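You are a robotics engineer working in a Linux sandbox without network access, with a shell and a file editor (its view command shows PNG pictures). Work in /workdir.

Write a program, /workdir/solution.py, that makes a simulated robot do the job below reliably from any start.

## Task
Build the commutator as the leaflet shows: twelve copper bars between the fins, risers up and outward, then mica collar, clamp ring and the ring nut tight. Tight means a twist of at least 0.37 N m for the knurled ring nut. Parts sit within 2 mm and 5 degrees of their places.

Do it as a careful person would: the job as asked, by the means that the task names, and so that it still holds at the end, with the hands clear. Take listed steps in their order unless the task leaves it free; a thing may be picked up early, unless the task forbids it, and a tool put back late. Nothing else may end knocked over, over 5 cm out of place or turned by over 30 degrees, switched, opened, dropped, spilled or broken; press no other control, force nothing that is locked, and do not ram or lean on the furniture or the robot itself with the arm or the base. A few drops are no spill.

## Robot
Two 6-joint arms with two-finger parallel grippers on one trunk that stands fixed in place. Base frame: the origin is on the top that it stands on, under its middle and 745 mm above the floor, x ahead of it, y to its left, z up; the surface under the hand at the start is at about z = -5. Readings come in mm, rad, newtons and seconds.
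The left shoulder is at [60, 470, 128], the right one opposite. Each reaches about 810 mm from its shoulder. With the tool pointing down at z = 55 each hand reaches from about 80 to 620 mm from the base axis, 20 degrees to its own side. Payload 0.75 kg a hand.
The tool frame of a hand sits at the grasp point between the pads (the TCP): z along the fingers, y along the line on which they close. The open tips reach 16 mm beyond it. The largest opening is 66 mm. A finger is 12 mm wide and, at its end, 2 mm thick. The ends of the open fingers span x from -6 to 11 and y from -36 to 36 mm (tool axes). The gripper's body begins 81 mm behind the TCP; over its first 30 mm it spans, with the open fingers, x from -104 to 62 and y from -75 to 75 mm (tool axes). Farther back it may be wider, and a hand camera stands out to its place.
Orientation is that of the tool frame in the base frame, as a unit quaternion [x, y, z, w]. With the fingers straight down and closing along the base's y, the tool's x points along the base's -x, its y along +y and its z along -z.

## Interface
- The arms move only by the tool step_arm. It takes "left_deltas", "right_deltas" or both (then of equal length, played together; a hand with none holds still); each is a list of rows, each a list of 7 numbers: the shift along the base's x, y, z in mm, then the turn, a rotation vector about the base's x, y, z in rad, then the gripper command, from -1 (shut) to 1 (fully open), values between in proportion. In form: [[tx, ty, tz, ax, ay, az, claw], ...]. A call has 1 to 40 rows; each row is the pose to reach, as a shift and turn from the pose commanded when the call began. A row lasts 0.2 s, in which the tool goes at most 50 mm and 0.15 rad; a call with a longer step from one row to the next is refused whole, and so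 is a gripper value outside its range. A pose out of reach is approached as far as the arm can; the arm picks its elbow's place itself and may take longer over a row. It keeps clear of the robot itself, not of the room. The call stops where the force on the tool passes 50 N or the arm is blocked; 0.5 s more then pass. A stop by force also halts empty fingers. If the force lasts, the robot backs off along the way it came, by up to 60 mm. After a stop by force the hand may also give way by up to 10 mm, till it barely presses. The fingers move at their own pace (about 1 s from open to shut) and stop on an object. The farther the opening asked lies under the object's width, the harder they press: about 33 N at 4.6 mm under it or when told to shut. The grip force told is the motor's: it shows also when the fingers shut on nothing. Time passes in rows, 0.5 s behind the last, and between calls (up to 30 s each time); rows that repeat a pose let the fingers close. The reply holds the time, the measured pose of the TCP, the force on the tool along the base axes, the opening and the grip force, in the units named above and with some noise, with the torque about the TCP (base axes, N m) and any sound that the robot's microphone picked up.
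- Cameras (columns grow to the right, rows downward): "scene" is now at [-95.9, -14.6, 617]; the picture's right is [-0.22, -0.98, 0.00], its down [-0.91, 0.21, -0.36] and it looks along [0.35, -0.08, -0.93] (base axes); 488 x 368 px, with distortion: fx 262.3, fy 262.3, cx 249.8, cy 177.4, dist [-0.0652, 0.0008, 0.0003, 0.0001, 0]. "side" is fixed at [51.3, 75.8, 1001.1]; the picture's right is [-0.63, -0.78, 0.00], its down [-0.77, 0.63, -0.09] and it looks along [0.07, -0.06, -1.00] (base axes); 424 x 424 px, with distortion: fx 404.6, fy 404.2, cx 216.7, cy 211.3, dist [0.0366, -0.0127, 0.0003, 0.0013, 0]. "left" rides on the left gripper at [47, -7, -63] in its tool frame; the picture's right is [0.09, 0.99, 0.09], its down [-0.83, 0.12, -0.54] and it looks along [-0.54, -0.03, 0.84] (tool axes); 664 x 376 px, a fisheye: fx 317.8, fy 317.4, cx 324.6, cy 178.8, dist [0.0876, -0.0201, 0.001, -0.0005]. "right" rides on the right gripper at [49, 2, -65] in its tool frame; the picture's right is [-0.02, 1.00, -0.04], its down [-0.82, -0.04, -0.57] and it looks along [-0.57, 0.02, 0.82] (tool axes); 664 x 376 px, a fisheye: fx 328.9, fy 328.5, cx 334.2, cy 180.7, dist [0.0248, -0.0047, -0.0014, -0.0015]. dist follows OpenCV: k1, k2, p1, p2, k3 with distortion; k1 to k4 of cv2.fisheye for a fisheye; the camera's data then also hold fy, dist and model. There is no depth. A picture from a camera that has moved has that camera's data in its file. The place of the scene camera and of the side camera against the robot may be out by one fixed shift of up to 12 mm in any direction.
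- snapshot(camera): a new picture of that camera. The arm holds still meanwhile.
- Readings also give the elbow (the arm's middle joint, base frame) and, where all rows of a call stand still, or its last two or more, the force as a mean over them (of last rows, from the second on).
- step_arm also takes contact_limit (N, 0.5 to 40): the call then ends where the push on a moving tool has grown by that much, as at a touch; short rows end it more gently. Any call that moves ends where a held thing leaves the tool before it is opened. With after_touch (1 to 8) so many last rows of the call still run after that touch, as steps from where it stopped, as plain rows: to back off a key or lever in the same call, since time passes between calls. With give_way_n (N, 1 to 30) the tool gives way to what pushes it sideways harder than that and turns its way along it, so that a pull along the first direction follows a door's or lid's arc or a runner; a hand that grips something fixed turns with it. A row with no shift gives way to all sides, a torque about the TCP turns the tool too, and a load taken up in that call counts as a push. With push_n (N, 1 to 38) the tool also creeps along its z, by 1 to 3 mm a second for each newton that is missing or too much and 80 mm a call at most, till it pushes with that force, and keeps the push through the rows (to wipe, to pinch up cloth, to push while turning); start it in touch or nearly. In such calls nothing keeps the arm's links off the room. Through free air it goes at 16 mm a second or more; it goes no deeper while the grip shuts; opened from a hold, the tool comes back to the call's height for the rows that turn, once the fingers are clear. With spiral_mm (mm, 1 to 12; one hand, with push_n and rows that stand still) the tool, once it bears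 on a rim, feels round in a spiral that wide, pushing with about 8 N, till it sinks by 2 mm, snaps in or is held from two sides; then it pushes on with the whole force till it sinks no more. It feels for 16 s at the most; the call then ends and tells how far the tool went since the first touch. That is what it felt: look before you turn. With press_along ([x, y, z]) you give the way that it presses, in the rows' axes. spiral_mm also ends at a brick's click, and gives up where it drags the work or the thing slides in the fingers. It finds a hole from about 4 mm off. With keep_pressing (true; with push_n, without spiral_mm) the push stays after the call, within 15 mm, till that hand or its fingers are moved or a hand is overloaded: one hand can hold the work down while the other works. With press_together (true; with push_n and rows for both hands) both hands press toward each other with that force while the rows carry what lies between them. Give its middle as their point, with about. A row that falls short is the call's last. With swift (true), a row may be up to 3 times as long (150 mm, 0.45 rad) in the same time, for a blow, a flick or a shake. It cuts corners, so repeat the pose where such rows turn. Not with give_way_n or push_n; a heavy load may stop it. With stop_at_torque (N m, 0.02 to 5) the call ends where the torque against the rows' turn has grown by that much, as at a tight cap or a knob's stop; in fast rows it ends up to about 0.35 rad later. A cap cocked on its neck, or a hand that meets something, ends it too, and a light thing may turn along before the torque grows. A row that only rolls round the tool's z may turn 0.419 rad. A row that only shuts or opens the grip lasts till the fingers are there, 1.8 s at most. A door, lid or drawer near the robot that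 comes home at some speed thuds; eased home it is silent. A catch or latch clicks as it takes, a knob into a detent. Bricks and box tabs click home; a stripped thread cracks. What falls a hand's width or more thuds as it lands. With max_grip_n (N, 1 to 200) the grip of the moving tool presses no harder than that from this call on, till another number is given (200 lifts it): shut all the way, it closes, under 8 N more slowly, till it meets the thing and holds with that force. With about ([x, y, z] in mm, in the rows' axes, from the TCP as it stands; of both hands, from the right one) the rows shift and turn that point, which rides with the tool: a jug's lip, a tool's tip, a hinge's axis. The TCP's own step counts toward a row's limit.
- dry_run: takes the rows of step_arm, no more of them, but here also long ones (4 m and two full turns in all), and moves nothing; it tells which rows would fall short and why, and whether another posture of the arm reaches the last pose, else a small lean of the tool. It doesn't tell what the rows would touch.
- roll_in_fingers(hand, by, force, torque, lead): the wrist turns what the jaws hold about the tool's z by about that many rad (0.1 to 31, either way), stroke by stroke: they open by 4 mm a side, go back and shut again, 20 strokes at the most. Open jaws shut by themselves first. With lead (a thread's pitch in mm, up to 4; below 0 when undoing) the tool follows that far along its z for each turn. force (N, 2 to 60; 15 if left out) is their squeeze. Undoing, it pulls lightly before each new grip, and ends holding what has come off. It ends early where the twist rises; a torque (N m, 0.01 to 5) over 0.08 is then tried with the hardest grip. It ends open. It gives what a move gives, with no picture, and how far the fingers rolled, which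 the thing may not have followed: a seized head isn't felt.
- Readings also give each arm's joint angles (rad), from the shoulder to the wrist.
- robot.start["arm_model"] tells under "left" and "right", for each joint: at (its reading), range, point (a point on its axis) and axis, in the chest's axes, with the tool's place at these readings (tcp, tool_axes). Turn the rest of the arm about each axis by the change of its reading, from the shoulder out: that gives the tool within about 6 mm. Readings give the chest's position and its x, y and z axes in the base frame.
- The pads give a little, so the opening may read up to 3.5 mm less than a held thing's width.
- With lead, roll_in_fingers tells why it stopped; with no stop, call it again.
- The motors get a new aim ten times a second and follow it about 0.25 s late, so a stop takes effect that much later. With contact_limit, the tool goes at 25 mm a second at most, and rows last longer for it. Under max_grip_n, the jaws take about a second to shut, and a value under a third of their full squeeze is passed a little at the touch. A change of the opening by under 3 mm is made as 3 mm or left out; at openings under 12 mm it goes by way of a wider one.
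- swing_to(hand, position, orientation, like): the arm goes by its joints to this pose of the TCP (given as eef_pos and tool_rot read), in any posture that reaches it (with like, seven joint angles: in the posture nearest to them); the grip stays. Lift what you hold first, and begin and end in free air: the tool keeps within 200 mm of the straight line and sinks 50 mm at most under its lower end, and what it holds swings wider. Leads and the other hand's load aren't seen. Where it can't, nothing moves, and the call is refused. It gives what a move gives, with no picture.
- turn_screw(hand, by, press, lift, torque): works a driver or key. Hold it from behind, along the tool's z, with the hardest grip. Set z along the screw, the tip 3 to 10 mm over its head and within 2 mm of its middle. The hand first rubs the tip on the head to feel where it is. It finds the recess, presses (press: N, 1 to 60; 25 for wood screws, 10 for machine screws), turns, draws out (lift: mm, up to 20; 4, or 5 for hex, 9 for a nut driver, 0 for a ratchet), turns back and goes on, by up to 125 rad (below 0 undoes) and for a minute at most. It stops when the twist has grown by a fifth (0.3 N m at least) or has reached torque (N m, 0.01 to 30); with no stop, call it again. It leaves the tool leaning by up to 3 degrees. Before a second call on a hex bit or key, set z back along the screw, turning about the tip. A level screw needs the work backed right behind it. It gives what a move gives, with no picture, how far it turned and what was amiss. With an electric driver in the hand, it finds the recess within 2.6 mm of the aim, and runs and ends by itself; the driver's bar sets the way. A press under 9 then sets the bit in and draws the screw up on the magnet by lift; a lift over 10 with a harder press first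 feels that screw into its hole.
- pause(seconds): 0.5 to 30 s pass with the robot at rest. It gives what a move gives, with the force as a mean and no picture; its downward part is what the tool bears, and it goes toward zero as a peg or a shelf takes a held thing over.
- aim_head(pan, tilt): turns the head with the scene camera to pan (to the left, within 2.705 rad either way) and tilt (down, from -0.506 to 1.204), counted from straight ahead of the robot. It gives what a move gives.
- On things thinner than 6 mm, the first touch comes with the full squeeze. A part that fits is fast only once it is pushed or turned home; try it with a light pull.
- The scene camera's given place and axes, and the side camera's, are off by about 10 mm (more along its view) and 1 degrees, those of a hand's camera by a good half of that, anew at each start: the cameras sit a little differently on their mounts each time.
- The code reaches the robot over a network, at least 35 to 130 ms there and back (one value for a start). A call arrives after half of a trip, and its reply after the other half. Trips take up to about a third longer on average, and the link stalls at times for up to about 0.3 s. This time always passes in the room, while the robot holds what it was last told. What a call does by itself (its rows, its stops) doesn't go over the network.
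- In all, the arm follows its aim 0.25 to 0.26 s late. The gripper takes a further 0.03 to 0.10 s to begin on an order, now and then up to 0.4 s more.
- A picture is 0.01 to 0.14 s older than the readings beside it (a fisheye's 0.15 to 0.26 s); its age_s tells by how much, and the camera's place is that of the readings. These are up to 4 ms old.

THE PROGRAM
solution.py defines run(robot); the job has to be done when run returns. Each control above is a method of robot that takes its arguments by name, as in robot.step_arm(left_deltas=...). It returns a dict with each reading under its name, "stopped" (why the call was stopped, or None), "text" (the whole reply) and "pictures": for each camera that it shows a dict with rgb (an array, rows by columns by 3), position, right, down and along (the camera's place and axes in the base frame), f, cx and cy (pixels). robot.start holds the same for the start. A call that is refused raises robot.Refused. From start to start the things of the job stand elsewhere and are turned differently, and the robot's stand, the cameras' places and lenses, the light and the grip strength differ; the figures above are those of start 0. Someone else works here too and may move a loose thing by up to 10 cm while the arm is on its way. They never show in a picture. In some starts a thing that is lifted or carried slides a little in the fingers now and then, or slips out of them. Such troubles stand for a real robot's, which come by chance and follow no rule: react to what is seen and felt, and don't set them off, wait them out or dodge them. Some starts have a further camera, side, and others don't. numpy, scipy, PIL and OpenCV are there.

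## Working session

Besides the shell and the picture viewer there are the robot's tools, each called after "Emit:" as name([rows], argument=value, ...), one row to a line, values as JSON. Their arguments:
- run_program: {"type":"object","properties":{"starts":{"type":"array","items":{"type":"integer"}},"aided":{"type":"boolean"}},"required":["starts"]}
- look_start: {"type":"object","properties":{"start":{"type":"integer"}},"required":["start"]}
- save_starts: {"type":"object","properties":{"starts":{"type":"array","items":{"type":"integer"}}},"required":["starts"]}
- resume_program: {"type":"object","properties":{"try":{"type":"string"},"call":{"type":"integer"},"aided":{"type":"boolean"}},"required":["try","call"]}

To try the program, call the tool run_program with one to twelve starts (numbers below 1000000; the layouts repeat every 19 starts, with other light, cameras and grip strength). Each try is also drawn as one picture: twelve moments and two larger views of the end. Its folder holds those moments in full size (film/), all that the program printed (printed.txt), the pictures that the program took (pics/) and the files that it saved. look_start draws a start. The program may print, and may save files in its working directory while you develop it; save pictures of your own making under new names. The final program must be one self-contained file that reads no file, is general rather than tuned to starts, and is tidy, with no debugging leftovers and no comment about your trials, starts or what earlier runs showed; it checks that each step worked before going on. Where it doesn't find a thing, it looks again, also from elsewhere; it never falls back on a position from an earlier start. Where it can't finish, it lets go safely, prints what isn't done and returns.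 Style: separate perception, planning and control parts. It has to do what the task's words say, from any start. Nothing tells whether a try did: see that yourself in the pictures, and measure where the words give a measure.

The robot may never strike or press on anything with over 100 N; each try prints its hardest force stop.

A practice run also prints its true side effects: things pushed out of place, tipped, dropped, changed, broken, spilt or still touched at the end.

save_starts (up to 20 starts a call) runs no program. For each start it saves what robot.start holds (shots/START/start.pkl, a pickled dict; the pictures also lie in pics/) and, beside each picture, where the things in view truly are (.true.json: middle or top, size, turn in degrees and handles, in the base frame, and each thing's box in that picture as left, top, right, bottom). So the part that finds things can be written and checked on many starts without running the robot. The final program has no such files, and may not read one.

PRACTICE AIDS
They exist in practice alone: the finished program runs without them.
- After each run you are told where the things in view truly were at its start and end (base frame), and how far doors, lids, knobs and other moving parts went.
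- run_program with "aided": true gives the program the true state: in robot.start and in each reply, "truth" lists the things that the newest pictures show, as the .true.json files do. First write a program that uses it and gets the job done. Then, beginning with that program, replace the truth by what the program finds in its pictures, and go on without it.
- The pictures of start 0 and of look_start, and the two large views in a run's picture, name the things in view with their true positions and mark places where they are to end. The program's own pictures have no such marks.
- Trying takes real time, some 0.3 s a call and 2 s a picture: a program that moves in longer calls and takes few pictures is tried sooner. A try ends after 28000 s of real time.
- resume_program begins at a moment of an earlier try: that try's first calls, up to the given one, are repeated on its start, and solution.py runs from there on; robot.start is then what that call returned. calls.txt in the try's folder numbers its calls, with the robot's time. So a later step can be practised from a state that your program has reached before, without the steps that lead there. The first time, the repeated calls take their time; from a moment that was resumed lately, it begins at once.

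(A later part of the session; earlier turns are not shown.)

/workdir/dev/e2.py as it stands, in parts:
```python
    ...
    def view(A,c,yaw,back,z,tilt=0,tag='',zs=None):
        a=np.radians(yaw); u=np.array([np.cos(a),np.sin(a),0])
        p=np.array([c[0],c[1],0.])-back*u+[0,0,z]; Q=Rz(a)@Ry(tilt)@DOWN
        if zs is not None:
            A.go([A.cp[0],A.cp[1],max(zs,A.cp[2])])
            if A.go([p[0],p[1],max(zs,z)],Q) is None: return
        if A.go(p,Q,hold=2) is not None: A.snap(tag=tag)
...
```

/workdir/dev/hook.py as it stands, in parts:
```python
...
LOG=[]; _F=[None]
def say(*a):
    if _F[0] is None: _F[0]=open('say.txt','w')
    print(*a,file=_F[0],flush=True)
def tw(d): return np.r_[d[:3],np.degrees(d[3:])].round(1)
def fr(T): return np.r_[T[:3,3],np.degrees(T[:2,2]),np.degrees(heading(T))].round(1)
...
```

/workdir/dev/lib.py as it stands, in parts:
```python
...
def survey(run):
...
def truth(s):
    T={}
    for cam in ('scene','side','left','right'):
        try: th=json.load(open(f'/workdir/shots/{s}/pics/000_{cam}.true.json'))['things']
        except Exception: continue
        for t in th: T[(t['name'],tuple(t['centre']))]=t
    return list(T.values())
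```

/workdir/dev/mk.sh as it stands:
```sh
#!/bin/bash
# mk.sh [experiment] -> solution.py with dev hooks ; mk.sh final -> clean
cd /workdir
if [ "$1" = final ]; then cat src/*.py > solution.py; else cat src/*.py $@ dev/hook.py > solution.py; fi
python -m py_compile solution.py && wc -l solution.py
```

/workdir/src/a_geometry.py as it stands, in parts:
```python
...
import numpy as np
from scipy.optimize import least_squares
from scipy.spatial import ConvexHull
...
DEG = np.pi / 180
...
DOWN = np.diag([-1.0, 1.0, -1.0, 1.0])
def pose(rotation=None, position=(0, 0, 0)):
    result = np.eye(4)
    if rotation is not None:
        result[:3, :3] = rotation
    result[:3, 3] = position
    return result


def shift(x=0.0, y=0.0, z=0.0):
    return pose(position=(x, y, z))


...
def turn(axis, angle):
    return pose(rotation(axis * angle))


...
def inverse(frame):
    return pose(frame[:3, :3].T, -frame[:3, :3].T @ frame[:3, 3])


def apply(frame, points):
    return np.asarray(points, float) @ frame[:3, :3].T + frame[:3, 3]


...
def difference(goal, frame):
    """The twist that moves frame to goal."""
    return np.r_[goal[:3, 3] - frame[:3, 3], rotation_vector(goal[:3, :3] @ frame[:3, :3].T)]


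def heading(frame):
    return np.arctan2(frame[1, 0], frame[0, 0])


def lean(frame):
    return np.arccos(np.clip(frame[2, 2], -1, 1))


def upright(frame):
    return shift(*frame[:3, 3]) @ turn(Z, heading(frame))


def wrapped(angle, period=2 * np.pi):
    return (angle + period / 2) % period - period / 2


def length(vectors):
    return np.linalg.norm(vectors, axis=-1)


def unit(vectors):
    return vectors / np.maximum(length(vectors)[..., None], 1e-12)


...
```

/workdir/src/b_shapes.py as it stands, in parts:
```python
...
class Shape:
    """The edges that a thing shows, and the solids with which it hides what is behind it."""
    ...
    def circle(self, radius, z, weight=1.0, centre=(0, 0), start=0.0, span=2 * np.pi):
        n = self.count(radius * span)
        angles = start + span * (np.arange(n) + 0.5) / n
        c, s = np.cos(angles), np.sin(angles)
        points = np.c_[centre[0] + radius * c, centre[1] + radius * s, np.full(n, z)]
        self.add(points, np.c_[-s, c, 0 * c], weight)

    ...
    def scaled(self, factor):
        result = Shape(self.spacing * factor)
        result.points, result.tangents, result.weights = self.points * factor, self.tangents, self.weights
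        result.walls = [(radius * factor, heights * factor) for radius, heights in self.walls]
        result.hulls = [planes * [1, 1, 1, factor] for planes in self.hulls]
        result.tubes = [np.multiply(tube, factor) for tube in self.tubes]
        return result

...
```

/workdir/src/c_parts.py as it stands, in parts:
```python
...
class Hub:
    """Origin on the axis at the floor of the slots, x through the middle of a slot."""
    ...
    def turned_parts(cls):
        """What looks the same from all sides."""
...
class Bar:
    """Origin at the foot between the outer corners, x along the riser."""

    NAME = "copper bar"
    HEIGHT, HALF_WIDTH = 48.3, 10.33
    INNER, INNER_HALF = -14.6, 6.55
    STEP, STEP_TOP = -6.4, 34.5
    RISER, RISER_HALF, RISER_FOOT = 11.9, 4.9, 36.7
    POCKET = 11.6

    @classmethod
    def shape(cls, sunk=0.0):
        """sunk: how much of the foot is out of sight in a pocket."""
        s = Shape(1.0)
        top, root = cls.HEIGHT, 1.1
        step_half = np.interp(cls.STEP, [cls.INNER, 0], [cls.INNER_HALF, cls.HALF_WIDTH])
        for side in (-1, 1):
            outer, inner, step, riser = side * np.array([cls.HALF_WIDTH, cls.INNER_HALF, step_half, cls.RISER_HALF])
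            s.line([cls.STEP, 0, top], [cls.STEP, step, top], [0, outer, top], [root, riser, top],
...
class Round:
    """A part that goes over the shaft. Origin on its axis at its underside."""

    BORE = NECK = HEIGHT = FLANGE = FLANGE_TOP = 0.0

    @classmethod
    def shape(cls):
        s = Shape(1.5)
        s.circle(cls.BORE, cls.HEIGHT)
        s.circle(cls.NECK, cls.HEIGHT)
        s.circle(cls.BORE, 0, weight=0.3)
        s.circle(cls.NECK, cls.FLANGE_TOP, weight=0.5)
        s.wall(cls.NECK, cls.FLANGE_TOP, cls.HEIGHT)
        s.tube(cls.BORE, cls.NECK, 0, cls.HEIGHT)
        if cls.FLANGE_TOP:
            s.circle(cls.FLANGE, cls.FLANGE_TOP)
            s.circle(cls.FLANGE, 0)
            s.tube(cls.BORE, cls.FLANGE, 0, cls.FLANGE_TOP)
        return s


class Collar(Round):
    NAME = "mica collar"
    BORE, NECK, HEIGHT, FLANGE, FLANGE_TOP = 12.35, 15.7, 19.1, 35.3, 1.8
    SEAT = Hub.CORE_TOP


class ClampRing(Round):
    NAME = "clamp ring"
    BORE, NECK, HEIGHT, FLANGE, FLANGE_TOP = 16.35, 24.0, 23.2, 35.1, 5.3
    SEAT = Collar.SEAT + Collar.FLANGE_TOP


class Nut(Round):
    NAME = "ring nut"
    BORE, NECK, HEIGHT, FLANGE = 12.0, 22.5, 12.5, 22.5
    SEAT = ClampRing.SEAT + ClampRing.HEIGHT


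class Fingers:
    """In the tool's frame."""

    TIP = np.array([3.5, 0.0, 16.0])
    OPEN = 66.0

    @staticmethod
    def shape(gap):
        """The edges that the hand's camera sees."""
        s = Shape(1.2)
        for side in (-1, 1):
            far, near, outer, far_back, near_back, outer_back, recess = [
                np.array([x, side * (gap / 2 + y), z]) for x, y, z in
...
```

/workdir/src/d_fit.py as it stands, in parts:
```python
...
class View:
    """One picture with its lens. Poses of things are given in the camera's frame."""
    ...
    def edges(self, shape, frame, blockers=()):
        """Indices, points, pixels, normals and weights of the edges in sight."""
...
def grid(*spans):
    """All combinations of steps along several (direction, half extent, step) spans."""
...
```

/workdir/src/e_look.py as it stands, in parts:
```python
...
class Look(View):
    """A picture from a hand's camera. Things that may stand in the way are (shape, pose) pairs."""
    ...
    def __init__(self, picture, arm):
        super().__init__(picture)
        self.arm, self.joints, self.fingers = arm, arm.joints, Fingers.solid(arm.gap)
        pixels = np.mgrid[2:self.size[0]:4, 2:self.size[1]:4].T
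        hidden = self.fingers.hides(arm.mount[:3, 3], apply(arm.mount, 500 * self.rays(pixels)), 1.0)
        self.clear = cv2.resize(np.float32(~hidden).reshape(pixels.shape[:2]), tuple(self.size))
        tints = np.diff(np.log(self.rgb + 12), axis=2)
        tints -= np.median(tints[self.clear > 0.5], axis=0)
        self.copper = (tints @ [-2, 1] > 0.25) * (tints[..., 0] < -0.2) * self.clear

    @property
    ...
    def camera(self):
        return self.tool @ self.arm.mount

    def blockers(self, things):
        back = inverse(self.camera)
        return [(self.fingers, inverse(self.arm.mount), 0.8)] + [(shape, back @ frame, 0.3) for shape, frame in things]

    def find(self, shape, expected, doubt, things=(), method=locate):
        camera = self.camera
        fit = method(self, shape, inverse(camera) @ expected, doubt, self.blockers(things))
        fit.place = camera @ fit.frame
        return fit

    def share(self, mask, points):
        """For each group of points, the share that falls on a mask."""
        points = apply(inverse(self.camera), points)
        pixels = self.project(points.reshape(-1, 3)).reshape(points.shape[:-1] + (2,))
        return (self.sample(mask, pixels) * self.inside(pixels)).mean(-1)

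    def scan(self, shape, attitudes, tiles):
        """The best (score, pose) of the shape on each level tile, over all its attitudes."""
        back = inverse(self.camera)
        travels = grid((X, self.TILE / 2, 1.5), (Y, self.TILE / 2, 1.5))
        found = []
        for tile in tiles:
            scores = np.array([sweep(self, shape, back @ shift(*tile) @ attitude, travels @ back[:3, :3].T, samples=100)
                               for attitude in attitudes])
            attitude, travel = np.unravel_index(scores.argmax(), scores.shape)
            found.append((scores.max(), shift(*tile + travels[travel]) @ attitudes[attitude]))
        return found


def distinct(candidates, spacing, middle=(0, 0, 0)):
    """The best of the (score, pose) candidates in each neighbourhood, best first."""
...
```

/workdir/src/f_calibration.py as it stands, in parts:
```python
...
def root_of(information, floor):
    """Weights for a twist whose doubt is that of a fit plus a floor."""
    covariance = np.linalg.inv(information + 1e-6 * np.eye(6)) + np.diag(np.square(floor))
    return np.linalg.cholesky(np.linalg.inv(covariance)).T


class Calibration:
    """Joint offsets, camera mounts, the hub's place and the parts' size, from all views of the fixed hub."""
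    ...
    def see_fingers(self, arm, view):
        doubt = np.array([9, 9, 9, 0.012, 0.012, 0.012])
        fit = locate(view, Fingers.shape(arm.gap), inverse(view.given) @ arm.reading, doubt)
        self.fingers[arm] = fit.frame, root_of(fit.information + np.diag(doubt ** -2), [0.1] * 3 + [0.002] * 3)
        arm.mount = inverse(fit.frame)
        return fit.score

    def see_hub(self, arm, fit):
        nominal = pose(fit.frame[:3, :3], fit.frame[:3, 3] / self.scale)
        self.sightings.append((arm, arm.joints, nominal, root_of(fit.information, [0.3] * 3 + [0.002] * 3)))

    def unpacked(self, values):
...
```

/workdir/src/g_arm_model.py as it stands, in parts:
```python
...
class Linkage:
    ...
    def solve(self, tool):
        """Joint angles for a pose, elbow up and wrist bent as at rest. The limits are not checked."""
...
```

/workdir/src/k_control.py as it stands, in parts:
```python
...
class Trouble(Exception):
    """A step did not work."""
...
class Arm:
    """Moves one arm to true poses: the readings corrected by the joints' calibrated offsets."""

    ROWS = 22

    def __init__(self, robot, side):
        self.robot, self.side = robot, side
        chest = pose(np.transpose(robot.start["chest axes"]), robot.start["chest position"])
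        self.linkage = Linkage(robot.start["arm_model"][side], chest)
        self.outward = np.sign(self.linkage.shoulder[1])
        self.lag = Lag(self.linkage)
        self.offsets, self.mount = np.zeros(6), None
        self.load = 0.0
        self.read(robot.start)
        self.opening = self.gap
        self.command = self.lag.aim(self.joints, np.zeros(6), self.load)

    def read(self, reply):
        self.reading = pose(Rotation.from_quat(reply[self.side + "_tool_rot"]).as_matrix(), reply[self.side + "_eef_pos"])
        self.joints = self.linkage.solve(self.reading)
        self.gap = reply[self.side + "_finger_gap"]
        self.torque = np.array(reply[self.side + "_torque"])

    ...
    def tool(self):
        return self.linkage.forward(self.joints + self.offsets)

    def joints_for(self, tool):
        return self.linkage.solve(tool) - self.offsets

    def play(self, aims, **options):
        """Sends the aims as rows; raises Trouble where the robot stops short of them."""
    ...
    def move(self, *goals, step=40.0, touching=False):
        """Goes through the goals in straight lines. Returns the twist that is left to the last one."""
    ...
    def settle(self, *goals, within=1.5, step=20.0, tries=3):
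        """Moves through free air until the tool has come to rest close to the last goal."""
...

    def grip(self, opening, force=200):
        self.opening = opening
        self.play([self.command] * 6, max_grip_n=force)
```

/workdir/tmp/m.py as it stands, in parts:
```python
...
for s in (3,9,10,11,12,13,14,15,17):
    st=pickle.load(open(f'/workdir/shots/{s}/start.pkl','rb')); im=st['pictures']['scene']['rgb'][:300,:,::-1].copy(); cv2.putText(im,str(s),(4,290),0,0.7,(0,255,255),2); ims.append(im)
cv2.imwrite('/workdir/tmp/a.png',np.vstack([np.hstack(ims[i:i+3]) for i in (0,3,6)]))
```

```bash
cd /workdir && git mv 2>/dev/null; mv src/g_arm_model.py src/h_arm_model.py && python - <<'E'
import re
def sub(f,a,b):
    s=open(f).read(); assert s.count(a)==1,(f,a,s.count(a)); open(f,'w').write(s.replace(a,b))
sub('src/e_look.py',"""        self.copper = (tints @ [-2, 1] > 0.25) * (tints[..., 0] < -0.2) * self.clear
""","""        masks = {"copper": (tints @ [-2, 1] > 0.25) & (tints[..., 0] < -0.2),
                 "amber": tints.sum(2) < -0.3, "grey": tints.sum(2) > -0.3}
        self.colours = {name: mask * self.clear for name, mask in masks.items()}
""")
sub('src/f_calibration.py',"""    def see_hub(self, arm, fit):
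        nominal = pose(fit.frame[:3, :3], fit.frame[:3, 3] / self.scale)
        self.sightings.append((arm, arm.joints, nominal, root_of(fit.information, [0.3] * 3 + [0.002] * 3)))
""","""    def spot_hub(self, looks):
        \"\"\"Searches the looks for the hub; tells whether it was found.\"\"\"
        tiles = grid((X, 240, Look.TILE), (Y, 300, Look.TILE), (Z, 12, 12)) + [270, 0, 17]
        turned, candidates = Hub.turned_parts(), []
        for look in looks:
            in_view = tiles[look.shows(tiles[:, None] + turned.points[::20], 0.7)]
            candidates += [(*best, look) for best in distinct(look.scan(turned, [np.eye(4)], in_view), 30)[:1]]
        fits = [look.find(Hub.shape(), place, [7, 7, 7, 0.07, 0.07, 0.4])
                for _, place, look in sorted(candidates, key=lambda candidate: -candidate[0])[:4]]
        fits = [fit for fit in fits if fit.score > 0.55]
        if fits:
            self.hub = upright(max(fits, key=lambda fit: fit.score).place)
            for look in sorted(looks, key=lambda look: look.distance(self.hub[:3, 3])):
                self.see_hub(look, 16)
        return bool(self.sightings)

    def see_hub(self, look, doubt):
        \"\"\"Takes in one more view of the hub; tells whether the look shows it.\"\"\"
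        shape = Hub.shape().scaled(self.scale)
        if not look.shows(apply(self.hub, shape.points)[None], 0.5)[0]:
            return False
        fit = look.find(shape, self.hub, [doubt] * 3 + [doubt / 200] * 3)
        if fit.score > 0.55:
            nominal = pose(fit.frame[:3, :3], fit.frame[:3, 3] / self.scale)
            self.sightings.append((look.arm, look.joints, nominal, root_of(fit.information, [0.3] * 3 + [0.002] * 3)))
            self.solve()
        return fit.score > 0.55
""")
sub('src/e_look.py',"""    def scan(self""","""    def distance(self, points):
        return length(points - self.camera[:3, 3])

    def shows(self, points, share):
        \"\"\"For each group of points, whether it is near enough and that share of it is in clear view.\"\"\"
        return (self.share(self.clear, points) > share) & (self.distance(points[:, 0]) < 420)

    def scan(self""")
sub('src/c_parts.py','''    NAME = "copper bar"
''','''    NAME, COLOUR = "copper bar", "copper"
''')
sub('src/c_parts.py','''    NAME = "mica collar"
''','''    NAME, COLOUR = "mica collar", "amber"
''')
sub('src/c_parts.py','''    NAME = "clamp ring"
''','''    NAME, COLOUR = "clamp ring", "grey"
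''')
sub('src/c_parts.py','''    NAME = "ring nut"
''','''    NAME, COLOUR = "ring nut", "grey"
    PITCH = 1.5
''')
sub('src/c_parts.py','''    POCKET = 11.6

''','''    RADIUS = 16.0
    POCKET, POCKET_FLOOR = 11.6, 5.8

    @staticmethod
    def body():
        """Points that show the part's colour."""
        return grid((Z, 15, 3), (Y, 4, 4)) + [-3, 0, 30]

''')
sub('src/c_parts.py','''    BORE = NECK = HEIGHT = FLANGE = FLANGE_TOP = 0.0

''','''    BORE = NECK = HEIGHT = RADIUS = FLANGE_TOP = 0.0

    @classmethod
    def body(cls):
        """Points that show the part's colour."""
        s = Shape(4.0)
        s.circle((cls.BORE + cls.RADIUS) / 2, cls.FLANGE_TOP or cls.HEIGHT)
        return s.points

''')
s=open('src/c_parts.py').read(); s=re.sub(r'FLANGE\b(?!_)','RADIUS',s); open('src/c_parts.py','w').write(s)
E
cat > src/g_scene.py <<'E'
# ======================================================================================
# Perception: what stands where
# ======================================================================================


class Part:
    def __init__(self, kind, place, score=1.0):
        self.kind, self.place, self.score = kind, place, score


class Scene:
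    """The hub with what is fitted to it, and the loose parts where they were last seen."""

    TILES = grid((X, 330, Look.TILE), (Y, 540, Look.TILE)) + [270, 0, 0]

    def __init__(self, hub, scale):
        self.hub, self.scale = hub, scale
        self.table = hub[2, 3] + Hub.TABLE * scale
        self.shapes = {kind: kind.shape().scaled(scale) for kind in (Hub, Bar, Collar, ClampRing, Nut)}
        self.resting = {**self.shapes, Bar: Bar.shape(Bar.POCKET).scaled(scale)}
        self.loose, self.fitted, self.pockets = [], [], []

    def seats(self, kind):
        """The free places for a kind of part."""
        if kind is Bar:
            seats = [self.hub @ turn(Z, 2 * np.pi * k / Hub.SLOTS) @ shift(Hub.SEAT * self.scale) for k in range(Hub.SLOTS)]
        else:
            seats = [self.hub @ shift(z=kind.SEAT * self.scale)]
        taken = [part.place for part in self.fitted if part.kind is kind]
        return [seat for seat in seats if all(length(seat[:2, 3] - place[:2, 3]) > 10 for place in taken)]

    def things(self, without=None):
        """What may hide a part: (shape, pose) pairs."""
        parts = [Part(Hub, self.hub)] + self.fitted + self.loose
        return [(self.shapes[part.kind], part.place) for part in parts if part is not without]

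    def obstacles(self, without=None):
        """Upright cylinders round everything: x, y, radius and top."""
        k = self.scale
        rows = [[*self.hub[:2, 3], radius * k, self.hub[2, 3] + top * k] for radius, top in
                ((1.3 * Hub.PLATE, Hub.PLATE_TOP), (Hub.CUP_OUT, Hub.FIN_TOP), (Hub.SHAFT, Hub.SHAFT_TOP))]
        rows += [[*part.place[:2, 3], part.kind.RADIUS * k, part.place[2, 3] + part.kind.HEIGHT * k]
                 for part in self.fitted + self.loose if part is not without]
        rows += [[*pocket, 32 * k, self.table + (Bar.POCKET + Bar.POCKET_FLOOR) * k] for pocket in self.pockets]
        return np.array(rows)

    def candidates(self, kind, looks):
        """Places where one of the looks shows something like the part."""
        shape, count = self.resting[kind], len(self.seats(kind))
        tiles = self.TILES + Z * (self.table + (Bar.POCKET_FLOOR if kind is Bar else 0))
        attitudes = [turn(Z, angle) for angle in np.arange(24 if kind is Bar else 1) * 15 * DEG]
        body = (grid((X, 10, 10), (Y, 10, 10))[:, None] + kind.body()[::3]).reshape(-1, 3)
        found = []
        for look in looks:
            likely = look.shows(tiles[:, None] + shape.points[::10], 0.4) & (length(tiles - self.hub[:3, 3]) > 70)
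            likely &= look.share(look.colours[kind.COLOUR], tiles[:, None] + body) > 0.03
            found += distinct(look.scan(shape, attitudes, tiles[likely]), 20)[:count + 1]
        return [place for _, place in distinct(found, 15)[:2 * count + 4]]

    def judged(self, kind, place, looks):
        """The part at about that place, scored by its edges and colour in the nearest looks."""
        shape = self.resting[kind]
        looks = [look for look in looks if look.shows(apply(place, shape.points)[None], 0.7)[0]]
        looks = sorted(looks, key=lambda look: look.distance(place[:3, 3]))[:4]
        if not looks:
            return Part(kind, place, 0.0)
        fits = [look.find(shape, place, [2, 2, 2, 0.02, 0.02, 0.1 if kind is Bar else 0.001]) for look in looks]
        colour = np.mean([look.share(look.colours[kind.COLOUR], apply(fit.place, kind.body())[None])
                          for look, fit in zip(looks, fits)])
        score = (sum(fit.score for fit in fits) + 0.2) / (len(fits) + 0.5) * min(1, 0.5 + colour)
        middle = np.mean([fit.place[:3, 3] for fit in fits], axis=0)
        return Part(kind, shift(*middle) @ turn(Z, heading(fits[0].place)), score)

    def search(self, looks):
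        """Replaces the loose parts by those that the looks show."""
        kinds = [kind for kind in (Bar, Collar, ClampRing, Nut) if self.seats(kind)]
        found = [self.judged(kind, place, looks) for kind in kinds for place in self.candidates(kind, looks)]
        self.loose = []
        for part in sorted(found, key=lambda part: -part.score):
            wanted = sum(other.kind is part.kind for other in self.loose) < len(self.seats(part.kind))
            apart = all(length(part.place[:2, 3] - other.place[:2, 3]) > 0.8 * (part.kind.RADIUS + other.kind.RADIUS)
                        for other in self.loose)
            if wanted and apart and part.score > 0.48:
                self.loose.append(part)
        self.pockets += [part.place[:2, 3] for part in self.loose if part.kind is Bar]
        return found


E
cat > tmp/t.py <<'E'
exec(open('/workdir/dev/lib.py').read())
import sys
NM={Collar:'mica',ClampRing:'steel',Nut:'knur',Bar:'copper'}
for s in (6,24,33,31,30,19):
    st,cal,V=survey(f'010_start{s}'); t=time.time(); TR=truth(s)
    ok=cal.spot_hub(V); t1=time.time(); sc=Scene(cal.hub,cal.scale); F=sc.search(V)
    print('START',s,ok,len(cal.sightings),round(cal.scale,3),'t',round(t1-t),round(time.time()-t1))
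    for kind in NM:
        o=''
        for p in sorted([p for p in F if p.kind is kind],key=lambda p:-p.score)[:15 if kind is Bar else 3]:
            tt=min([t for t in TR if t['name'].startswith(NM[kind])],key=lambda t:length(t['centre'][:2]-p.place[:2,3])); d=length(tt['centre'][:2]-p.place[:2,3])
            o+=' %s%.2f%s'%('+' if d<8 else '-',p.score,'*' if p in sc.loose else '')
            if kind is Bar and d<8 and abs(wrapped(heading(p.place)-tt['yaw']*DEG))>.2: o+='(yaw)'
        print('   ',NM[kind],o)
E
python tmp/t.py
```

```text
START 6 True 6 1.037 t 6 7
    mica  +0.69* -0.39 -0.26
    steel  +0.67* -0.43 -0.41
    knur  +0.66* -0.49 -0.48
    copper  +0.73* +0.72* +0.72* +0.72* +0.71* +0.70* +0.70* +0.68* +0.68* +0.67* +0.64* +0.63* -0.51 -0.40 -0.33
START 24 True 6 1.04 t 6 7
    mica  +0.55* -0.44 -0.29
    steel  +0.59* -0.43 -0.39
    knur  +0.65* -0.40 -0.32
    copper  +0.67* +0.66* +0.66* +0.65* +0.62* +0.62* +0.62* +0.62* +0.62* +0.62* +0.61* +0.61* -0.42 -0.39 -0.34
START 33 True 5 0.994 t 5 8
    mica  +0.72* -0.34 -0.27
    steel  +0.65* -0.50 -0.32
    knur  +0.66* -0.54 -0.52
    copper  +0.72* +0.71* +0.70* +0.69* +0.68* +0.68* +0.68* +0.67* +0.67* +0.66* +0.65* +0.62* -0.44 -0.39 -0.32
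START 31 True 5 0.995 t 5 7
    mica  +0.69* -0.30 -0.26
    steel  +0.67* -0.42 -0.36
    knur  -0.37 -0.30 -0.27
    copper  +0.72* +0.71* +0.71* +0.70* +0.67* +0.66* +0.66* +0.66* +0.66* +0.65* +0.65* +0.63* -0.51 -0.39 -0.37
START 30 True 6 1.014 t 6 6
    mica  +0.66* -0.37 -0.37
    steel  +0.63* -0.39 -0.37
    knur  +0.67* -0.43 -0.41
    copper  -0.69* +0.66* +0.65* +0.65* +0.65* +0.65* -0.64* +0.62* +0.61* +0.61* +0.60* +0.54* -0.29 -0.28 -0.26
START 19 True 6 0.991 t 6 7
    mica  +0.68* -0.32 -0.31
    steel  +0.63* -0.41 -0.37
    knur  +0.55* -0.42 -0.41
    copper  +0.70* +0.68* +0.67* +0.67* +0.67* +0.67* +0.65* +0.64* +0.64* +0.64* +0.63* +0.63* -0.37 -0.35 -0.33
```

```bash
cd /workdir && cat > src/i_plan.py <<'E'
# ======================================================================================
# Planning: grips, and which arm takes what where
# ======================================================================================


def grips(kind, scale, tilts=(0, -15, 15, -30, 30)):
    """(cost, pose of the tool in the part's frame). A bar is held between its step and its riser's end."""
    if kind is Bar:
        middle = shift(scale * (Bar.STEP + Bar.RISER) / 2, 0, scale * Bar.HEIGHT - 5)
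        holds = [middle @ turn(Z, side * np.pi / 2) for side in (-1, 1)]
    else:
        holds = [shift(z=scale * kind.HEIGHT - (4 if kind is Nut else 8))]
    return [((tilt / 25) ** 2, hold @ turn(Y, tilt * DEG) @ DOWN @ shift(*-Fingers.PAD))
            for hold in holds for tilt in tilts]


def width(kind, scale):
    return scale * (Bar.RISER - Bar.STEP if kind is Bar else 2 * kind.NECK)


def turnings(kind, place):
    """The poses that come to the same thing for this kind of part."""
    return [place] if kind is Bar else [place @ turn(Z, angle) for angle in np.arange(16) * np.pi / 8]


class Plan:
    """The arm takes the part, turned by spin, with the grip, and brings it to the seat."""

    def __init__(self, cost, arm, part, spin, grip, seat):
        self.cost, self.arm, self.part, self.spin, self.grip, self.seat = cost, arm, part, spin, grip, seat


class Planner:
    IMPOSSIBLE = 1e4
    MAST, MAST_BERTH = 30.0, 180.0
    FAR_SIDE = 440.0

    def __init__(self, arms, head):
        self.arms, self.mast = arms, unit(np.array(head))

    @staticmethod
    def lookout(arm, x, y, yaw=90, tilt=0):
        """A high pose on the arm's own side; at a yaw of 90 degrees its camera looks toward the other side."""
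        return shift(x, y * arm.outward, 200) @ turn(Z, -arm.outward * yaw * DEG) @ DOWN @ turn(Y, tilt * DEG)

    def parking(self, arm):
        return self.lookout(arm, 250, 390)

    def survey(self, arm, again):
        """Poses from which the hand's camera sees the arm's half of the table."""
        if again:
            return [self.lookout(arm, x, y, yaw, 10) for x, y, yaw in (
                (330, 380, 0), (300, 240, 20), (300, 90, 40), (220, 30, 130), (330, 130, 180), (180, 180, 30),
                (200, 240, 170), (340, 340, 150), (260, 330, -70))]
        return [self.lookout(arm, x, y, 90, 15 if y > 300 else 0) for x, y in (
            (200, 370), (160, 250), (170, 130), (200, 10), (330, 10), (330, 130), (340, 250), (360, 370))]

    def hub_views(self, arm, hub):
        views = []
        for roll, side in ((0, 0), (-100, 15), (100, -15)):
            way = unit((hub[:3, 3] - arm.linkage.shoulder) * [1, 1, 0])
            facing = turn(Z, np.arctan2(way[1], way[0]))
            views.append(shift(*hub[:3, 3] + 120 * Z) @ facing @ turn(Y, -18 * DEG) @ turn(X, side * DEG)
                         @ turn(Z, roll * DEG) @ shift(-15) @ DOWN)
        return views

    def strain(self, arm, tool, opening, obstacles):
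        """How awkward a pose is: near the arm's limits, or close to the things round it."""
        joints = arm.joints_for(tool)
        slack = min(arm.linkage.slack(tool), arm.linkage.slack(shift(z=70) @ tool))
        spare = np.minimum(joints - arm.linkage.limits[:, 0], arm.linkage.limits[:, 1] - joints).min()
        if slack < 6 or spare < 0.15:
            return self.IMPOSSIBLE
        hand = apply(tool, Fingers.bulk(opening))
        gaps = np.maximum(length(hand[:, None, :2] - obstacles[:, :2]) - obstacles[:, 2], hand[:, 2:] - obstacles[:, 3])
        from_mast = length(np.cross(hand, self.mast)).min() - self.MAST
        margins = np.array([slack / 30, spare / 0.4, gaps.min(initial=99) / 8, from_mast / 25])
        return 5 * (np.minimum(margins - 1, 0) ** 2).sum() + (max(hand[:, 0].max() - self.FAR_SIDE, 0) / 100) ** 2

    def easiest(self, arm, kind, place, grip, opening, obstacles):
        return min(((self.strain(arm, turned @ grip, opening, obstacles) + 0.02 * arm.joints_for(turned @ grip)[5] ** 2,
                     turned) for turned in turnings(kind, place)), key=lambda option: option[0])

    def choose(self, scene, kind, busy):
        """The next part and seat, out of the best pairing of all of them. The busy arm goes on if it can."""
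        parts, seats = [part for part in scene.loose if part.kind is kind], scene.seats(kind)
        opening, plans = width(kind, scene.scale) + 16, {}
        for arm, (cost, grip) in itertools.product(self.arms, grips(kind, scene.scale)):
            picks = [self.easiest(arm, kind, part.place, grip, opening, scene.obstacles(part)) for part in parts]
            puts = [self.easiest(arm, kind, seat, grip, opening, np.zeros((0, 4))) for seat in seats]
            for (i, (taking, place)), (j, (putting, seat)) in itertools.product(enumerate(picks), enumerate(puts)):
                way = length(seat[:3, 3] - place[:3, 3]) + length(place[:3, 3] - arm.linkage.shoulder)
                plan = Plan(cost + taking + putting + way / 100, arm, parts[i], inverse(parts[i].place) @ place, grip, seat)
                plans[i, j] = min(plans.get((i, j), plan), plan, key=lambda option: option.cost)
        costs = np.array([[plans[i, j].cost for j in range(len(seats))] for i in range(len(parts))])
        paired = [plans[pair] for pair in zip(*linear_sum_assignment(costs))]
        return min(paired, key=lambda plan: plan.cost + 20 * (plan.arm is not busy))

    def route(self, start, goal, obstacles, hang, radius):
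        """Waypoints up, across and down. hang and radius: the room that the hand's load needs under the tool."""
        ends = np.array([start[:2, 3], goal[:2, 3]])
        wide = ends * np.maximum(self.MAST_BERTH / length(ends), 1)[:, None]
        corners = [ends[0], *wide, ends[1]]
        track = np.vstack([np.linspace(a, b, 30) for a, b in zip(corners, corners[1:])])
        under = (length(track[:, None] - obstacles[:, :2]) < obstacles[:, 2] + radius).any(0)
        clear = obstacles[under, 3].max(initial=0) + hang
        points = [pose(frame[:3, :3], [*corner, max(clear, frame[2, 3])])
                  for frame, corner in zip((start, start, goal, goal), corners)]
        points = [start, *points, goal]
        return [b for a, b in zip(points, points[1:]) if length(difference(a, b)) > 0.01] or [goal]


E
cat > src/m_builder.py <<'E'
class Builder:
    """Runs the job step by step, and checks each step."""

    WEIGHTS = {Bar: 1.1, Collar: 0.3, ClampRing: 2.7, Nut: 1.2}
    SETBACKS = 14
    TIGHT = 0.55

    def __init__(self, robot):
        self.robot = robot
        self.arms = [Arm(robot, side) for side in ("left", "right")]
        self.calibration = Calibration(self.arms)
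        self.planner = Planner(self.arms, robot.start["pictures"]["scene"]["position"])
        self.arm = self.scene = None
        self.surveys = 0

    def look(self):
        return Look(self.arm.picture(), self.arm)

    def use(self, arm):
        """Parks the arm that was at work if another one takes over."""
        if self.arm not in (None, arm):
            self.travel(self.planner.parking(self.arm))
        self.arm = arm

    def travel(self, goal, hang=40.0, radius=50.0):
        obstacles = self.scene.obstacles() if self.scene else np.zeros((0, 4))
        self.arm.move(*self.planner.route(self.arm.tool, goal, obstacles, hang, radius))

    # ---------------------------------------------------------------------------------- finding things

    def survey(self):
        looks = []
        for arm in sorted(self.arms, key=lambda arm: arm is not self.arm):
            self.use(arm)
            arm.opening = Fingers.OPEN
            for lookout in self.planner.survey(arm, self.surveys % 2):
                self.travel(lookout)
                looks.append(self.look())
        self.surveys += 1
        return looks

    def prepare(self):
        """Finds the hub, calibrates both hands on it, and finds the parts."""
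        calibration = self.calibration
        for arm in self.arms:
            arm.move(self.planner.parking(arm))
            calibration.see_fingers(arm, View(arm.picture()))
        looks = self.survey()
        if not calibration.spot_hub(looks):
            looks += self.survey()
            if not calibration.spot_hub(looks):
                raise Trouble("the hub is not to be seen")
        for arm in sorted(self.arms, key=lambda arm: arm is not self.arm):
            self.use(arm)
            for view in self.planner.hub_views(arm, calibration.hub):
                self.travel(view)
                calibration.see_hub(self.look(), 10)
        self.scene = Scene(calibration.hub, calibration.scale)
        self.scene.search(looks)

    def plan(self, kind):
        if not any(part.kind is kind for part in self.scene.loose):
            self.scene.search(self.survey())
        if not any(part.kind is kind for part in self.scene.loose):
            raise Trouble(f"no {kind.NAME} is to be seen")
        plan = self.planner.choose(self.scene, kind, self.arm)
        if plan.cost > Planner.IMPOSSIBLE:
            self.scene.loose.remove(plan.part)
            raise Trouble(f"a {kind.NAME} is out of reach")
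        return plan

    # ---------------------------------------------------------------------------------- taking a part

    def sight(self, part, doubt):
        """Looks at a loose part again; forgets it if it is not there."""
        look, kind = self.look(), part.kind
        fit = look.find(self.scene.resting[kind], part.place, [doubt] * 3 + [0.025] * 2 + [0.02 * doubt if kind is Bar else 0.001],
                        self.scene.things(part))
        if fit.score < 0.55:
            self.scene.loose.remove(part)
            raise Trouble(f"a {kind.NAME} is not where it was seen")
        part.place = fit.place

    def take(self, plan):
        arm, part, grip = self.arm, plan.part, plan.spin @ plan.grip
        wide = width(part.kind, self.scene.scale)
        arm.opening = 36 if part.kind is Bar else Fingers.OPEN
        self.travel(part.place @ grip @ shift(z=-35 if part.kind is Bar else -60))
        self.sight(part, 6)
        arm.opening = min(wide + 16, Fingers.OPEN)
        arm.settle(part.place @ grip @ shift(z=-16))
        self.sight(part, 2)
        arm.settle(part.place @ grip)
        arm.grip(0)
        if abs(arm.gap + 1 - wide) > 3:
            self.release(wide + 16)
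            raise Trouble(f"the grip missed a {part.kind.NAME}")
        self.scene.loose.remove(part)
        plan.grip = inverse(part.place @ plan.spin) @ arm.tool
        arm.load = self.WEIGHTS[part.kind]
        arm.move(shift(z=22) @ arm.tool, step=8)

    def release(self, opening):
        """Stops pressing, opens the fingers and draws them back."""
        arm = self.arm
        arm.load = 0.0
        arm.move(arm.tool, touching=True)
        arm.grip(min(opening, Fingers.OPEN))
        arm.move(arm.tool @ shift(z=-22), step=8)

    # ---------------------------------------------------------------------------------- fitting a part

    def line_up(self, plan):
        """Sees how the part lies in the fingers; returns its seat as the hand sees it."""
        scene, kind, look = self.scene, plan.part.kind, self.look()
        doubt = [1.5, 3, 3, 0.08, 0.03, 0.03] if kind is Bar else [3, 3, 3, 0.06, 0.06, 0.001]
        held = look.find(scene.shapes[kind], look.tool @ inverse(plan.grip), doubt)
        if held.score > 0.5:
            plan.grip = inverse(held.place) @ look.tool
        hub = look.find(scene.shapes[Hub], scene.hub, [2, 2, 2, 0.01, 0.01, 0.01],
                        scene.things()[1:] + [(scene.shapes[kind], held.place)])
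        if hub.score > 0.55 and hub.sight > 60:
            return hub.place @ inverse(scene.hub) @ plan.seat
        return plan.seat

    def insert_bar(self, plan):
        """Lowers the bar a little outside its slot, wedges it in between the fins and pushes it down."""
        arm, tip = self.arm, turn(Y, DEG)
        above = plan.seat @ shift(8, 0, Bar.HEIGHT * self.scene.scale + 9)
        self.travel(above @ plan.grip, plan.grip[2, 3] + 9, Bar.RADIUS + 8)
        for _ in range(3):
            seat = self.line_up(plan)
            arm.settle(seat @ shift(8, 0, 41) @ plan.grip, within=1.2)
            if arm.move(seat @ shift(8, 0, 20) @ tip @ plan.grip, step=6, touching=True)[2] > -5:
                arm.move(seat @ shift(-3, 0, 20) @ tip @ plan.grip, step=4, touching=True)
                arm.move(seat @ shift(-2, 0, 9) @ tip @ plan.grip, seat @ shift(z=-4) @ plan.grip, step=4, touching=True)
                if (inverse(seat) @ arm.tool @ inverse(plan.grip))[2, 3] < 1.5:
                    return self.release(arm.gap + 8)
            arm.move(shift(z=20) @ arm.tool, above @ plan.grip, step=8)
        raise Trouble("a bar does not go into its slot")

    def slip_on(self, plan):
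        """Lowers a round part over the shaft as far as it goes."""
        arm, kind, k = self.arm, plan.part.kind, self.scene.scale
        top = k * (Hub.SHAFT_TOP - kind.SEAT)
        bottom = top - 10 * k if kind is Nut else 0
        self.travel(plan.seat @ shift(z=top + 15) @ plan.grip, plan.grip[2, 3] + 15, kind.RADIUS + 15)
        for _ in range(3):
            arm.settle(plan.seat @ shift(z=top + 8) @ plan.grip)
            self.line_up(plan)
            arm.settle(plan.seat @ shift(z=top + 4) @ plan.grip, within=1.0, tries=5)
            for z in (top - 8, (top + bottom) / 2 - 6, bottom - 4):
                short = -arm.move(plan.seat @ shift(z=z) @ plan.grip, step=4, touching=True)[2]
                if short > 6.5:
                    break
            else:
                return self.release(arm.gap + 12)
        raise Trouble(f"the {kind.NAME} does not go over the shaft")

    def inspect(self, kind, place):
        """Where a part on the hub is, against where it should be, as a twist; None if it is not there."""
        scene, look = self.scene, self.look()
        hub = look.find(scene.shapes[Hub], scene.hub, [2, 2, 2, 0.01, 0.01, 0.01],
                        scene.things()[1:] + [(scene.shapes[kind], place)])
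        if hub.score > 0.55:
            place = hub.place @ inverse(scene.hub) @ place
        fit = look.find(scene.shapes[kind], place, [2, 2, 4, 0.03, 0.03, 0.03 if kind is Bar else 0.001], scene.things())
        return difference(fit.place, place) if fit.score > 0.5 else None

    def fit(self, kind):
        plan = self.plan(kind)
        self.use(plan.arm)
        self.take(plan)
        (self.insert_bar if kind is Bar else self.slip_on)(plan)
        self.arm.opening = 50 if kind is Bar else Fingers.OPEN
        if kind is not Nut:
            self.arm.move(shift(z=55) @ plan.seat @ plan.grip, step=20)
            off = self.inspect(kind, plan.seat)
            if off is None or length(off[:3]) > 2:
                print("not seated", kind.NAME, off)
        self.scene.fitted.append(Part(kind, plan.seat))

    # ---------------------------------------------------------------------------------- the nut

    def grasp_nut(self, height, force):
        """Takes the nut on the shaft with the wrist wound back. Returns its height over its seat."""
        arm, scene = self.arm, self.scene
        (_, grip), = grips(Nut, scene.scale, tilts=[0])
        seat = scene.fitted[-1].place
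        seat = seat @ turn(Z, arm.joints_for(seat @ grip)[5] + Arm.ROLL)
        arm.opening = width(Nut, scene.scale) + 13
        arm.move(seat @ shift(z=height + 14) @ grip)
        fit = self.look().find(scene.shapes[Nut], seat @ shift(z=height), [2, 2, 3, 0.03, 0.03, 0.001], scene.things()[:1])
        nut = shift(*fit.place[:3, 3]) @ turn(Z, heading(seat))
        arm.settle(nut @ grip, within=1.2)
        arm.grip(0, force)
        return nut[2, 3] - seat[2, 3]

    def tighten(self):
        scene = self.scene
        over = shift(z=50) @ scene.fitted[-1].place @ DOWN
        self.use(max(self.arms, key=lambda arm: arm.linkage.slack(over)))
        arm = self.arm
        self.travel(over @ turn(Z, -Arm.ROLL - arm.joints_for(over)[5]))
        height = 7
        for _ in range(14):
            height = self.grasp_nut(height, 12)
            say('height', height)
            try:
                arm.roll(2 * Arm.ROLL, Nut.PITCH, stop_at_torque=0.2)
            except Trouble:
                break
            say('tq', arm.torque, arm.gap, tw(difference(arm.command, arm.reading)))
            height -= 1.2
            self.release(arm.gap + 13)
        say('stop', arm.torque, arm.joints[5])
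        self.release(arm.gap + 13)
        height = self.grasp_nut(height, 200)
        say('height', height)
        for _ in range(60):
            arm.roll(DEG, Nut.PITCH)
            say('tq', arm.torque, arm.gap, np.degrees(arm.joints[5]).round(2), tw(difference(arm.command, arm.reading)))
            if arm.torque[2] > self.TIGHT + 0.12:
                break
        self.release(arm.gap + 13)

    def build(self):
        self.prepare()
        setbacks = 0
        for kind in (Bar, Collar, ClampRing, Nut):
            while self.scene.seats(kind):
                try:
                    self.fit(kind)
                except Trouble as trouble:
                    print("trouble", self.robot.n, len(self.scene.fitted), trouble)
                    say("TROUBLE", trouble)
                    setbacks += 1
                    if setbacks > 4 or self.arm.load:
                        self.arm.load = 0
                        self.look()
                        self.arm.move(shift(z=60) @ self.arm.tool)
                        self.look()
                        self.survey()
                        return
        self.tighten()
        self.use(None)


def run(robot):
    Builder(robot).build()
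E
python - <<'E'
def sub(f,a,b):
    s=open(f).read(); assert s.count(a)==1,(f,a,s.count(a)); open(f,'w').write(s.replace(a,b))
sub('/workdir/src/a_geometry.py','import least_squares','import least_squares, linear_sum_assignment')
sub('/workdir/src/c_parts.py','''    TIP = np.array([3.5, 0.0, 16.0])
''','''    PAD = np.array([3.0, 0.0, 11.0])
''')
s=open('/workdir/src/c_parts.py').read().rstrip('\n')+'''

    @staticmethod
    def bulk(gap):
        """Points on the outside of the fingers, the camera and the gripper's body."""
        fingers = [np.linspace([x0, side * (gap / 2 + 2), 16], [x1, side * min(gap / 2 + 48, 75), -81], 12)
                   for x0, x1 in ((-1, -31), (9, 25)) for side in (-1, 1)]
        camera = grid((X, 18, 18), (Y, 20, 20)) + [50, 0, -55]
        return np.vstack(fingers + [camera, grid((X, 83, 41.5), (Y, 75, 37.5)) + [-21, 0, -81]])


'''
open('/workdir/src/c_parts.py','w').write(s)
sub('/workdir/src/k_control.py','''    ROWS = 22
''','''    ROWS = 22
    ROLL = 2.6
''')
sub('/workdir/src/k_control.py','''    def grip(self''','''    def roll(self, angle, pitch, **options):
        """Turns what the pads hold about its axis, following its thread."""
        count = int(angle / 0.13) + 1
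        pads = self.command @ shift(*Fingers.PAD)
        aims = [pads @ turn(Z, part) @ shift(*Z * pitch * part / (2 * np.pi) - Fingers.PAD)
                for part in angle * np.arange(1, count + 1) / count]
        self.play(aims + aims[-1:] * 2, **options)

    def picture(self):
        return self.robot.snapshot(camera=self.side)["pictures"][self.side]

    def grip(self''')
E
cat >> dev/hook.py <<'E'
_QUIET=[0]
def _wrap(cls,name,quiet=False,after=None):
    f=getattr(cls,name)
    def g(self,*a,**k):
        if not _QUIET[0]: say('#%d'%_F[1].n,name.upper(),*[getattr(x,'NAME','') for x in a])
        _QUIET[0]+=quiet
        try: r=f(self,*a,**k)
        finally: _QUIET[0]-=quiet
        if after: after(self,r,*a)
        return r
    setattr(cls,name,g)
_find=Look.find
def find(self,shape,exp,doubt,things=(),**k):
    f=_find(self,shape,exp,doubt,things,**k)
    if not _QUIET[0]:
        d=difference(inverse(exp)@f.place,np.eye(4))
        say('   #%d'%self.n,'find',len(shape.points),'score %.2f sight %d'%(f.score,f.sight),fr(f.place),'vs exp',tw(d))
        LOG.append(('fit',dict(name=len(shape.points),px=self.edges(shape,f.frame,self.blockers(things))[2],frame=f.frame,score=f.score,sight=f.sight,d=d,who=_tb.extract_stack()[-2].name,args=(exp,doubt,[(len(s.points),T) for s,T in things]),cal=(self.arm.side,self.joints,self.arm.offsets,self.arm.mount,self.arm.gap)),None,self.n))
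    return f
Look.find=find
_li=Look.__init__
def li(self,p,arm):
    _li(self,p,arm); self.n=_F[1].n; LOG.append(('view',dict(side=arm.side,joints=arm.joints,gap=arm.gap,tag=_tb.extract_stack()[-3].name),None,self.n))
Look.__init__=li
def _cal(c,r,*a):
    if c.hub is not None: say('   cal',r,fr(c.hub),round(c.scale,4),[np.degrees(a.offsets).round(1) for a in c.arms])
    LOG.append(('cal',dict(hub=c.hub,scale=c.scale,arms={a.side:(a.offsets,a.mount) for a in c.arms}),None,_F[1].n))
_wrap(Calibration,'see_fingers',after=lambda c,r,*a: say('   score',r))
_wrap(Calibration,'spot_hub',True,_cal); _wrap(Calibration,'see_hub',after=lambda *a: _QUIET[0] or _cal(*a))
_wrap(Scene,'search',True,lambda s,r,*a: [say('   ',p.kind.NAME,fr(p.place),round(p.score,2),'*' if p in s.loose else '') for p in r if p.score>.42])
_wrap(Planner,'choose',after=lambda s,p,*a: say('   plan',p.arm.side,round(p.cost,2),fr(p.part.place),'->',fr(p.seat),'tilt',round(np.degrees(lean(p.grip@DOWN))),'rolls',p.arm.joints_for(p.part.place@p.spin@p.grip)[5].round(2),p.arm.joints_for(p.seat@p.grip)[5].round(2),'slack',p.arm.linkage.slack(p.seat@p.grip).round()))
for _n in ('survey','take','release','insert_bar','slip_on','inspect','grasp_nut','tighten'):
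    if hasattr(Builder,_n): _wrap(Builder,_n)
E
dev/mk.sh
```

```text
1475 solution.py
```

Emit:
run_program(starts=[6,31])

```text
start 6: the program ran to its end; ended at 970 s after 499 calls; force stops 0; side effects: none; picture: runs/011_start6/film.png
truly, at the start (base frame, mm): copper bar middle [164.0, 176.0, 23.0], turned 2.0 degrees; copper bar middle [165.0, 130.0, 23.0], turned 12.0 degrees; copper bar middle [166.0, 86.0, 23.0], turned 2.0 degrees; copper bar middle [233.0, 177.0, 23.0], turned -8.0 degrees; copper bar middle [234.0, 133.0, 23.0], turned 2.0 degrees; copper bar middle [236.0, 88.0, 23.0], turned 2.0 degrees; copper bar middle [201.0, -204.0, 23.0], turned -22.0 degrees; copper bar middle [176.0, -241.0, 23.0], turned -34.0 degrees; copper bar middle [151.0, -278.0, 23.0], turned -34.0 degrees; copper bar middle [258.0, -243.0, 23.0], turned -34.0 degrees; copper bar middle [233.0, -280.0, 23.0], turned -34.0 degrees; copper bar middle [209.0, -317.0, 23.0], turned -34.0 degrees; mica collar middle [351.0, 177.0, 2.0], turned -103.0 degrees; steel clamp ring middle [378.0, -147.0, 4.0], turned -79.0 degrees; knurled ring nut middle [344.0, -287.0, -1.0], turned -64.0 degrees; leaflet middle [562.0, -106.0, 127.0], turned -100.0 degrees
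truly, at the end (base frame, mm): copper bar middle [251.0, -4.0, 41.0], turned 113.0 degrees; copper bar middle [234.0, -18.0, 41.0], turned 143.0 degrees; copper bar middle [226.0, -39.0, 41.0], turned 172.0 degrees; copper bar middle [294.0, -10.0, 41.0], turned 53.0 degrees; copper bar middle [308.0, -28.0, 41.0], turned 23.0 degrees; copper bar middle [273.0, -1.0, 41.0], turned 83.0 degrees; copper bar middle [262.0, -87.0, 41.0], turned -97.0 degrees; copper bar middle [242.0, -78.0, 41.0], turned -127.0 degrees; copper bar middle [229.0, -60.0, 41.0], turned -156.0 degrees; copper bar middle [311.0, -50.0, 41.0], turned -7.0 degrees; copper bar middle [302.0, -70.0, 41.0], turned -37.0 degrees; copper bar middle [284.0, -84.0, 41.0], turned -67.0 degrees; mica collar middle [269.0, -44.0, 62.0], turned -150.0 degrees; steel clamp ring middle [270.0, -44.0, 66.0], turned -150.0 degrees; knurled ring nut middle [268.0, -44.0, 84.0], turned 49.0 degrees; pocket block middle [200.0, -258.0, 1.0], turned -124.0 degrees
cpu 40

start 31: the program ran to its end; ended at 1164 s after 529 calls; force stops 0; side effects: none; picture: runs/011_start31/film.png
truly, at the start (base frame, mm): copper bar middle [247.0, 161.0, 23.0], turned -47.0 degrees; copper bar middle [216.0, 132.0, 23.0], turned -47.0 degrees; copper bar middle [184.0, 103.0, 23.0], turned -47.0 degrees; copper bar middle [292.0, 112.0, 23.0], turned -37.0 degrees; copper bar middle [261.0, 83.0, 23.0], turned -47.0 degrees; copper bar middle [230.0, 54.0, 23.0], turned -47.0 degrees; copper bar middle [181.0, -195.0, 23.0], turned 15.0 degrees; copper bar middle [192.0, -237.0, 23.0], turned 15.0 degrees; copper bar middle [203.0, -278.0, 23.0], turned 15.0 degrees; copper bar middle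 [245.0, -178.0, 23.0], turned 24.0 degrees; copper bar middle [256.0, -220.0, 23.0], turned 15.0 degrees; copper bar middle [267.0, -261.0, 23.0], turned 14.0 degrees; mica collar middle [335.0, -196.0, 3.0], turned -85.0 degrees; steel clamp ring middle [448.0, 29.0, 5.0], turned 6.0 degrees; knurled ring nut middle [281.0, -405.0, -1.0], turned -91.0 degrees; pocket block middle [219.0, -229.0, 2.0], turned -75.0 degrees
truly, at the end (base frame, mm): copper bar middle [308.0, -42.0, 40.0], turned 58.0 degrees; copper bar middle [267.0, -41.0, 40.0], turned 117.0 degrees; copper bar middle [245.0, -75.0, 40.0], turned 177.0 degrees; copper bar middle [323.0, -58.0, 40.0], turned 27.0 degrees; copper bar middle [288.0, -36.0, 40.0], turned 86.0 degrees; copper bar middle [251.0, -55.0, 40.0], turned 147.0 degrees; copper bar middle [249.0, -97.0, 40.0], turned -152.0 degrees; copper bar middle [263.0, -112.0, 40.0], turned -122.0 degrees; copper bar middle [284.0, -118.0, 40.0], turned -93.0 degrees; copper bar middle [327.0, -79.0, 40.0], turned -3.0 degrees; copper bar middle [305.0, -114.0, 40.0], turned -63.0 degrees; copper bar middle [321.0, -99.0, 40.0], turned -32.0 degrees; mica collar middle [286.0, -78.0, 60.0], turned -86.0 degrees; steel clamp ring middle [285.0, -79.0, 64.0], turned -124.0 degrees; knurled ring nut middle [286.0, -77.0, 81.0], turned -179.0 degrees; pocket block middle [220.0, -229.0, 2.0], turned -76.0 degrees
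not seated copper bar [ 0.45 -0.24  2.02 -0.01 -0.01  0.  ]
trouble 298 11 a copper bar is not where it was seen
cpu 51
```

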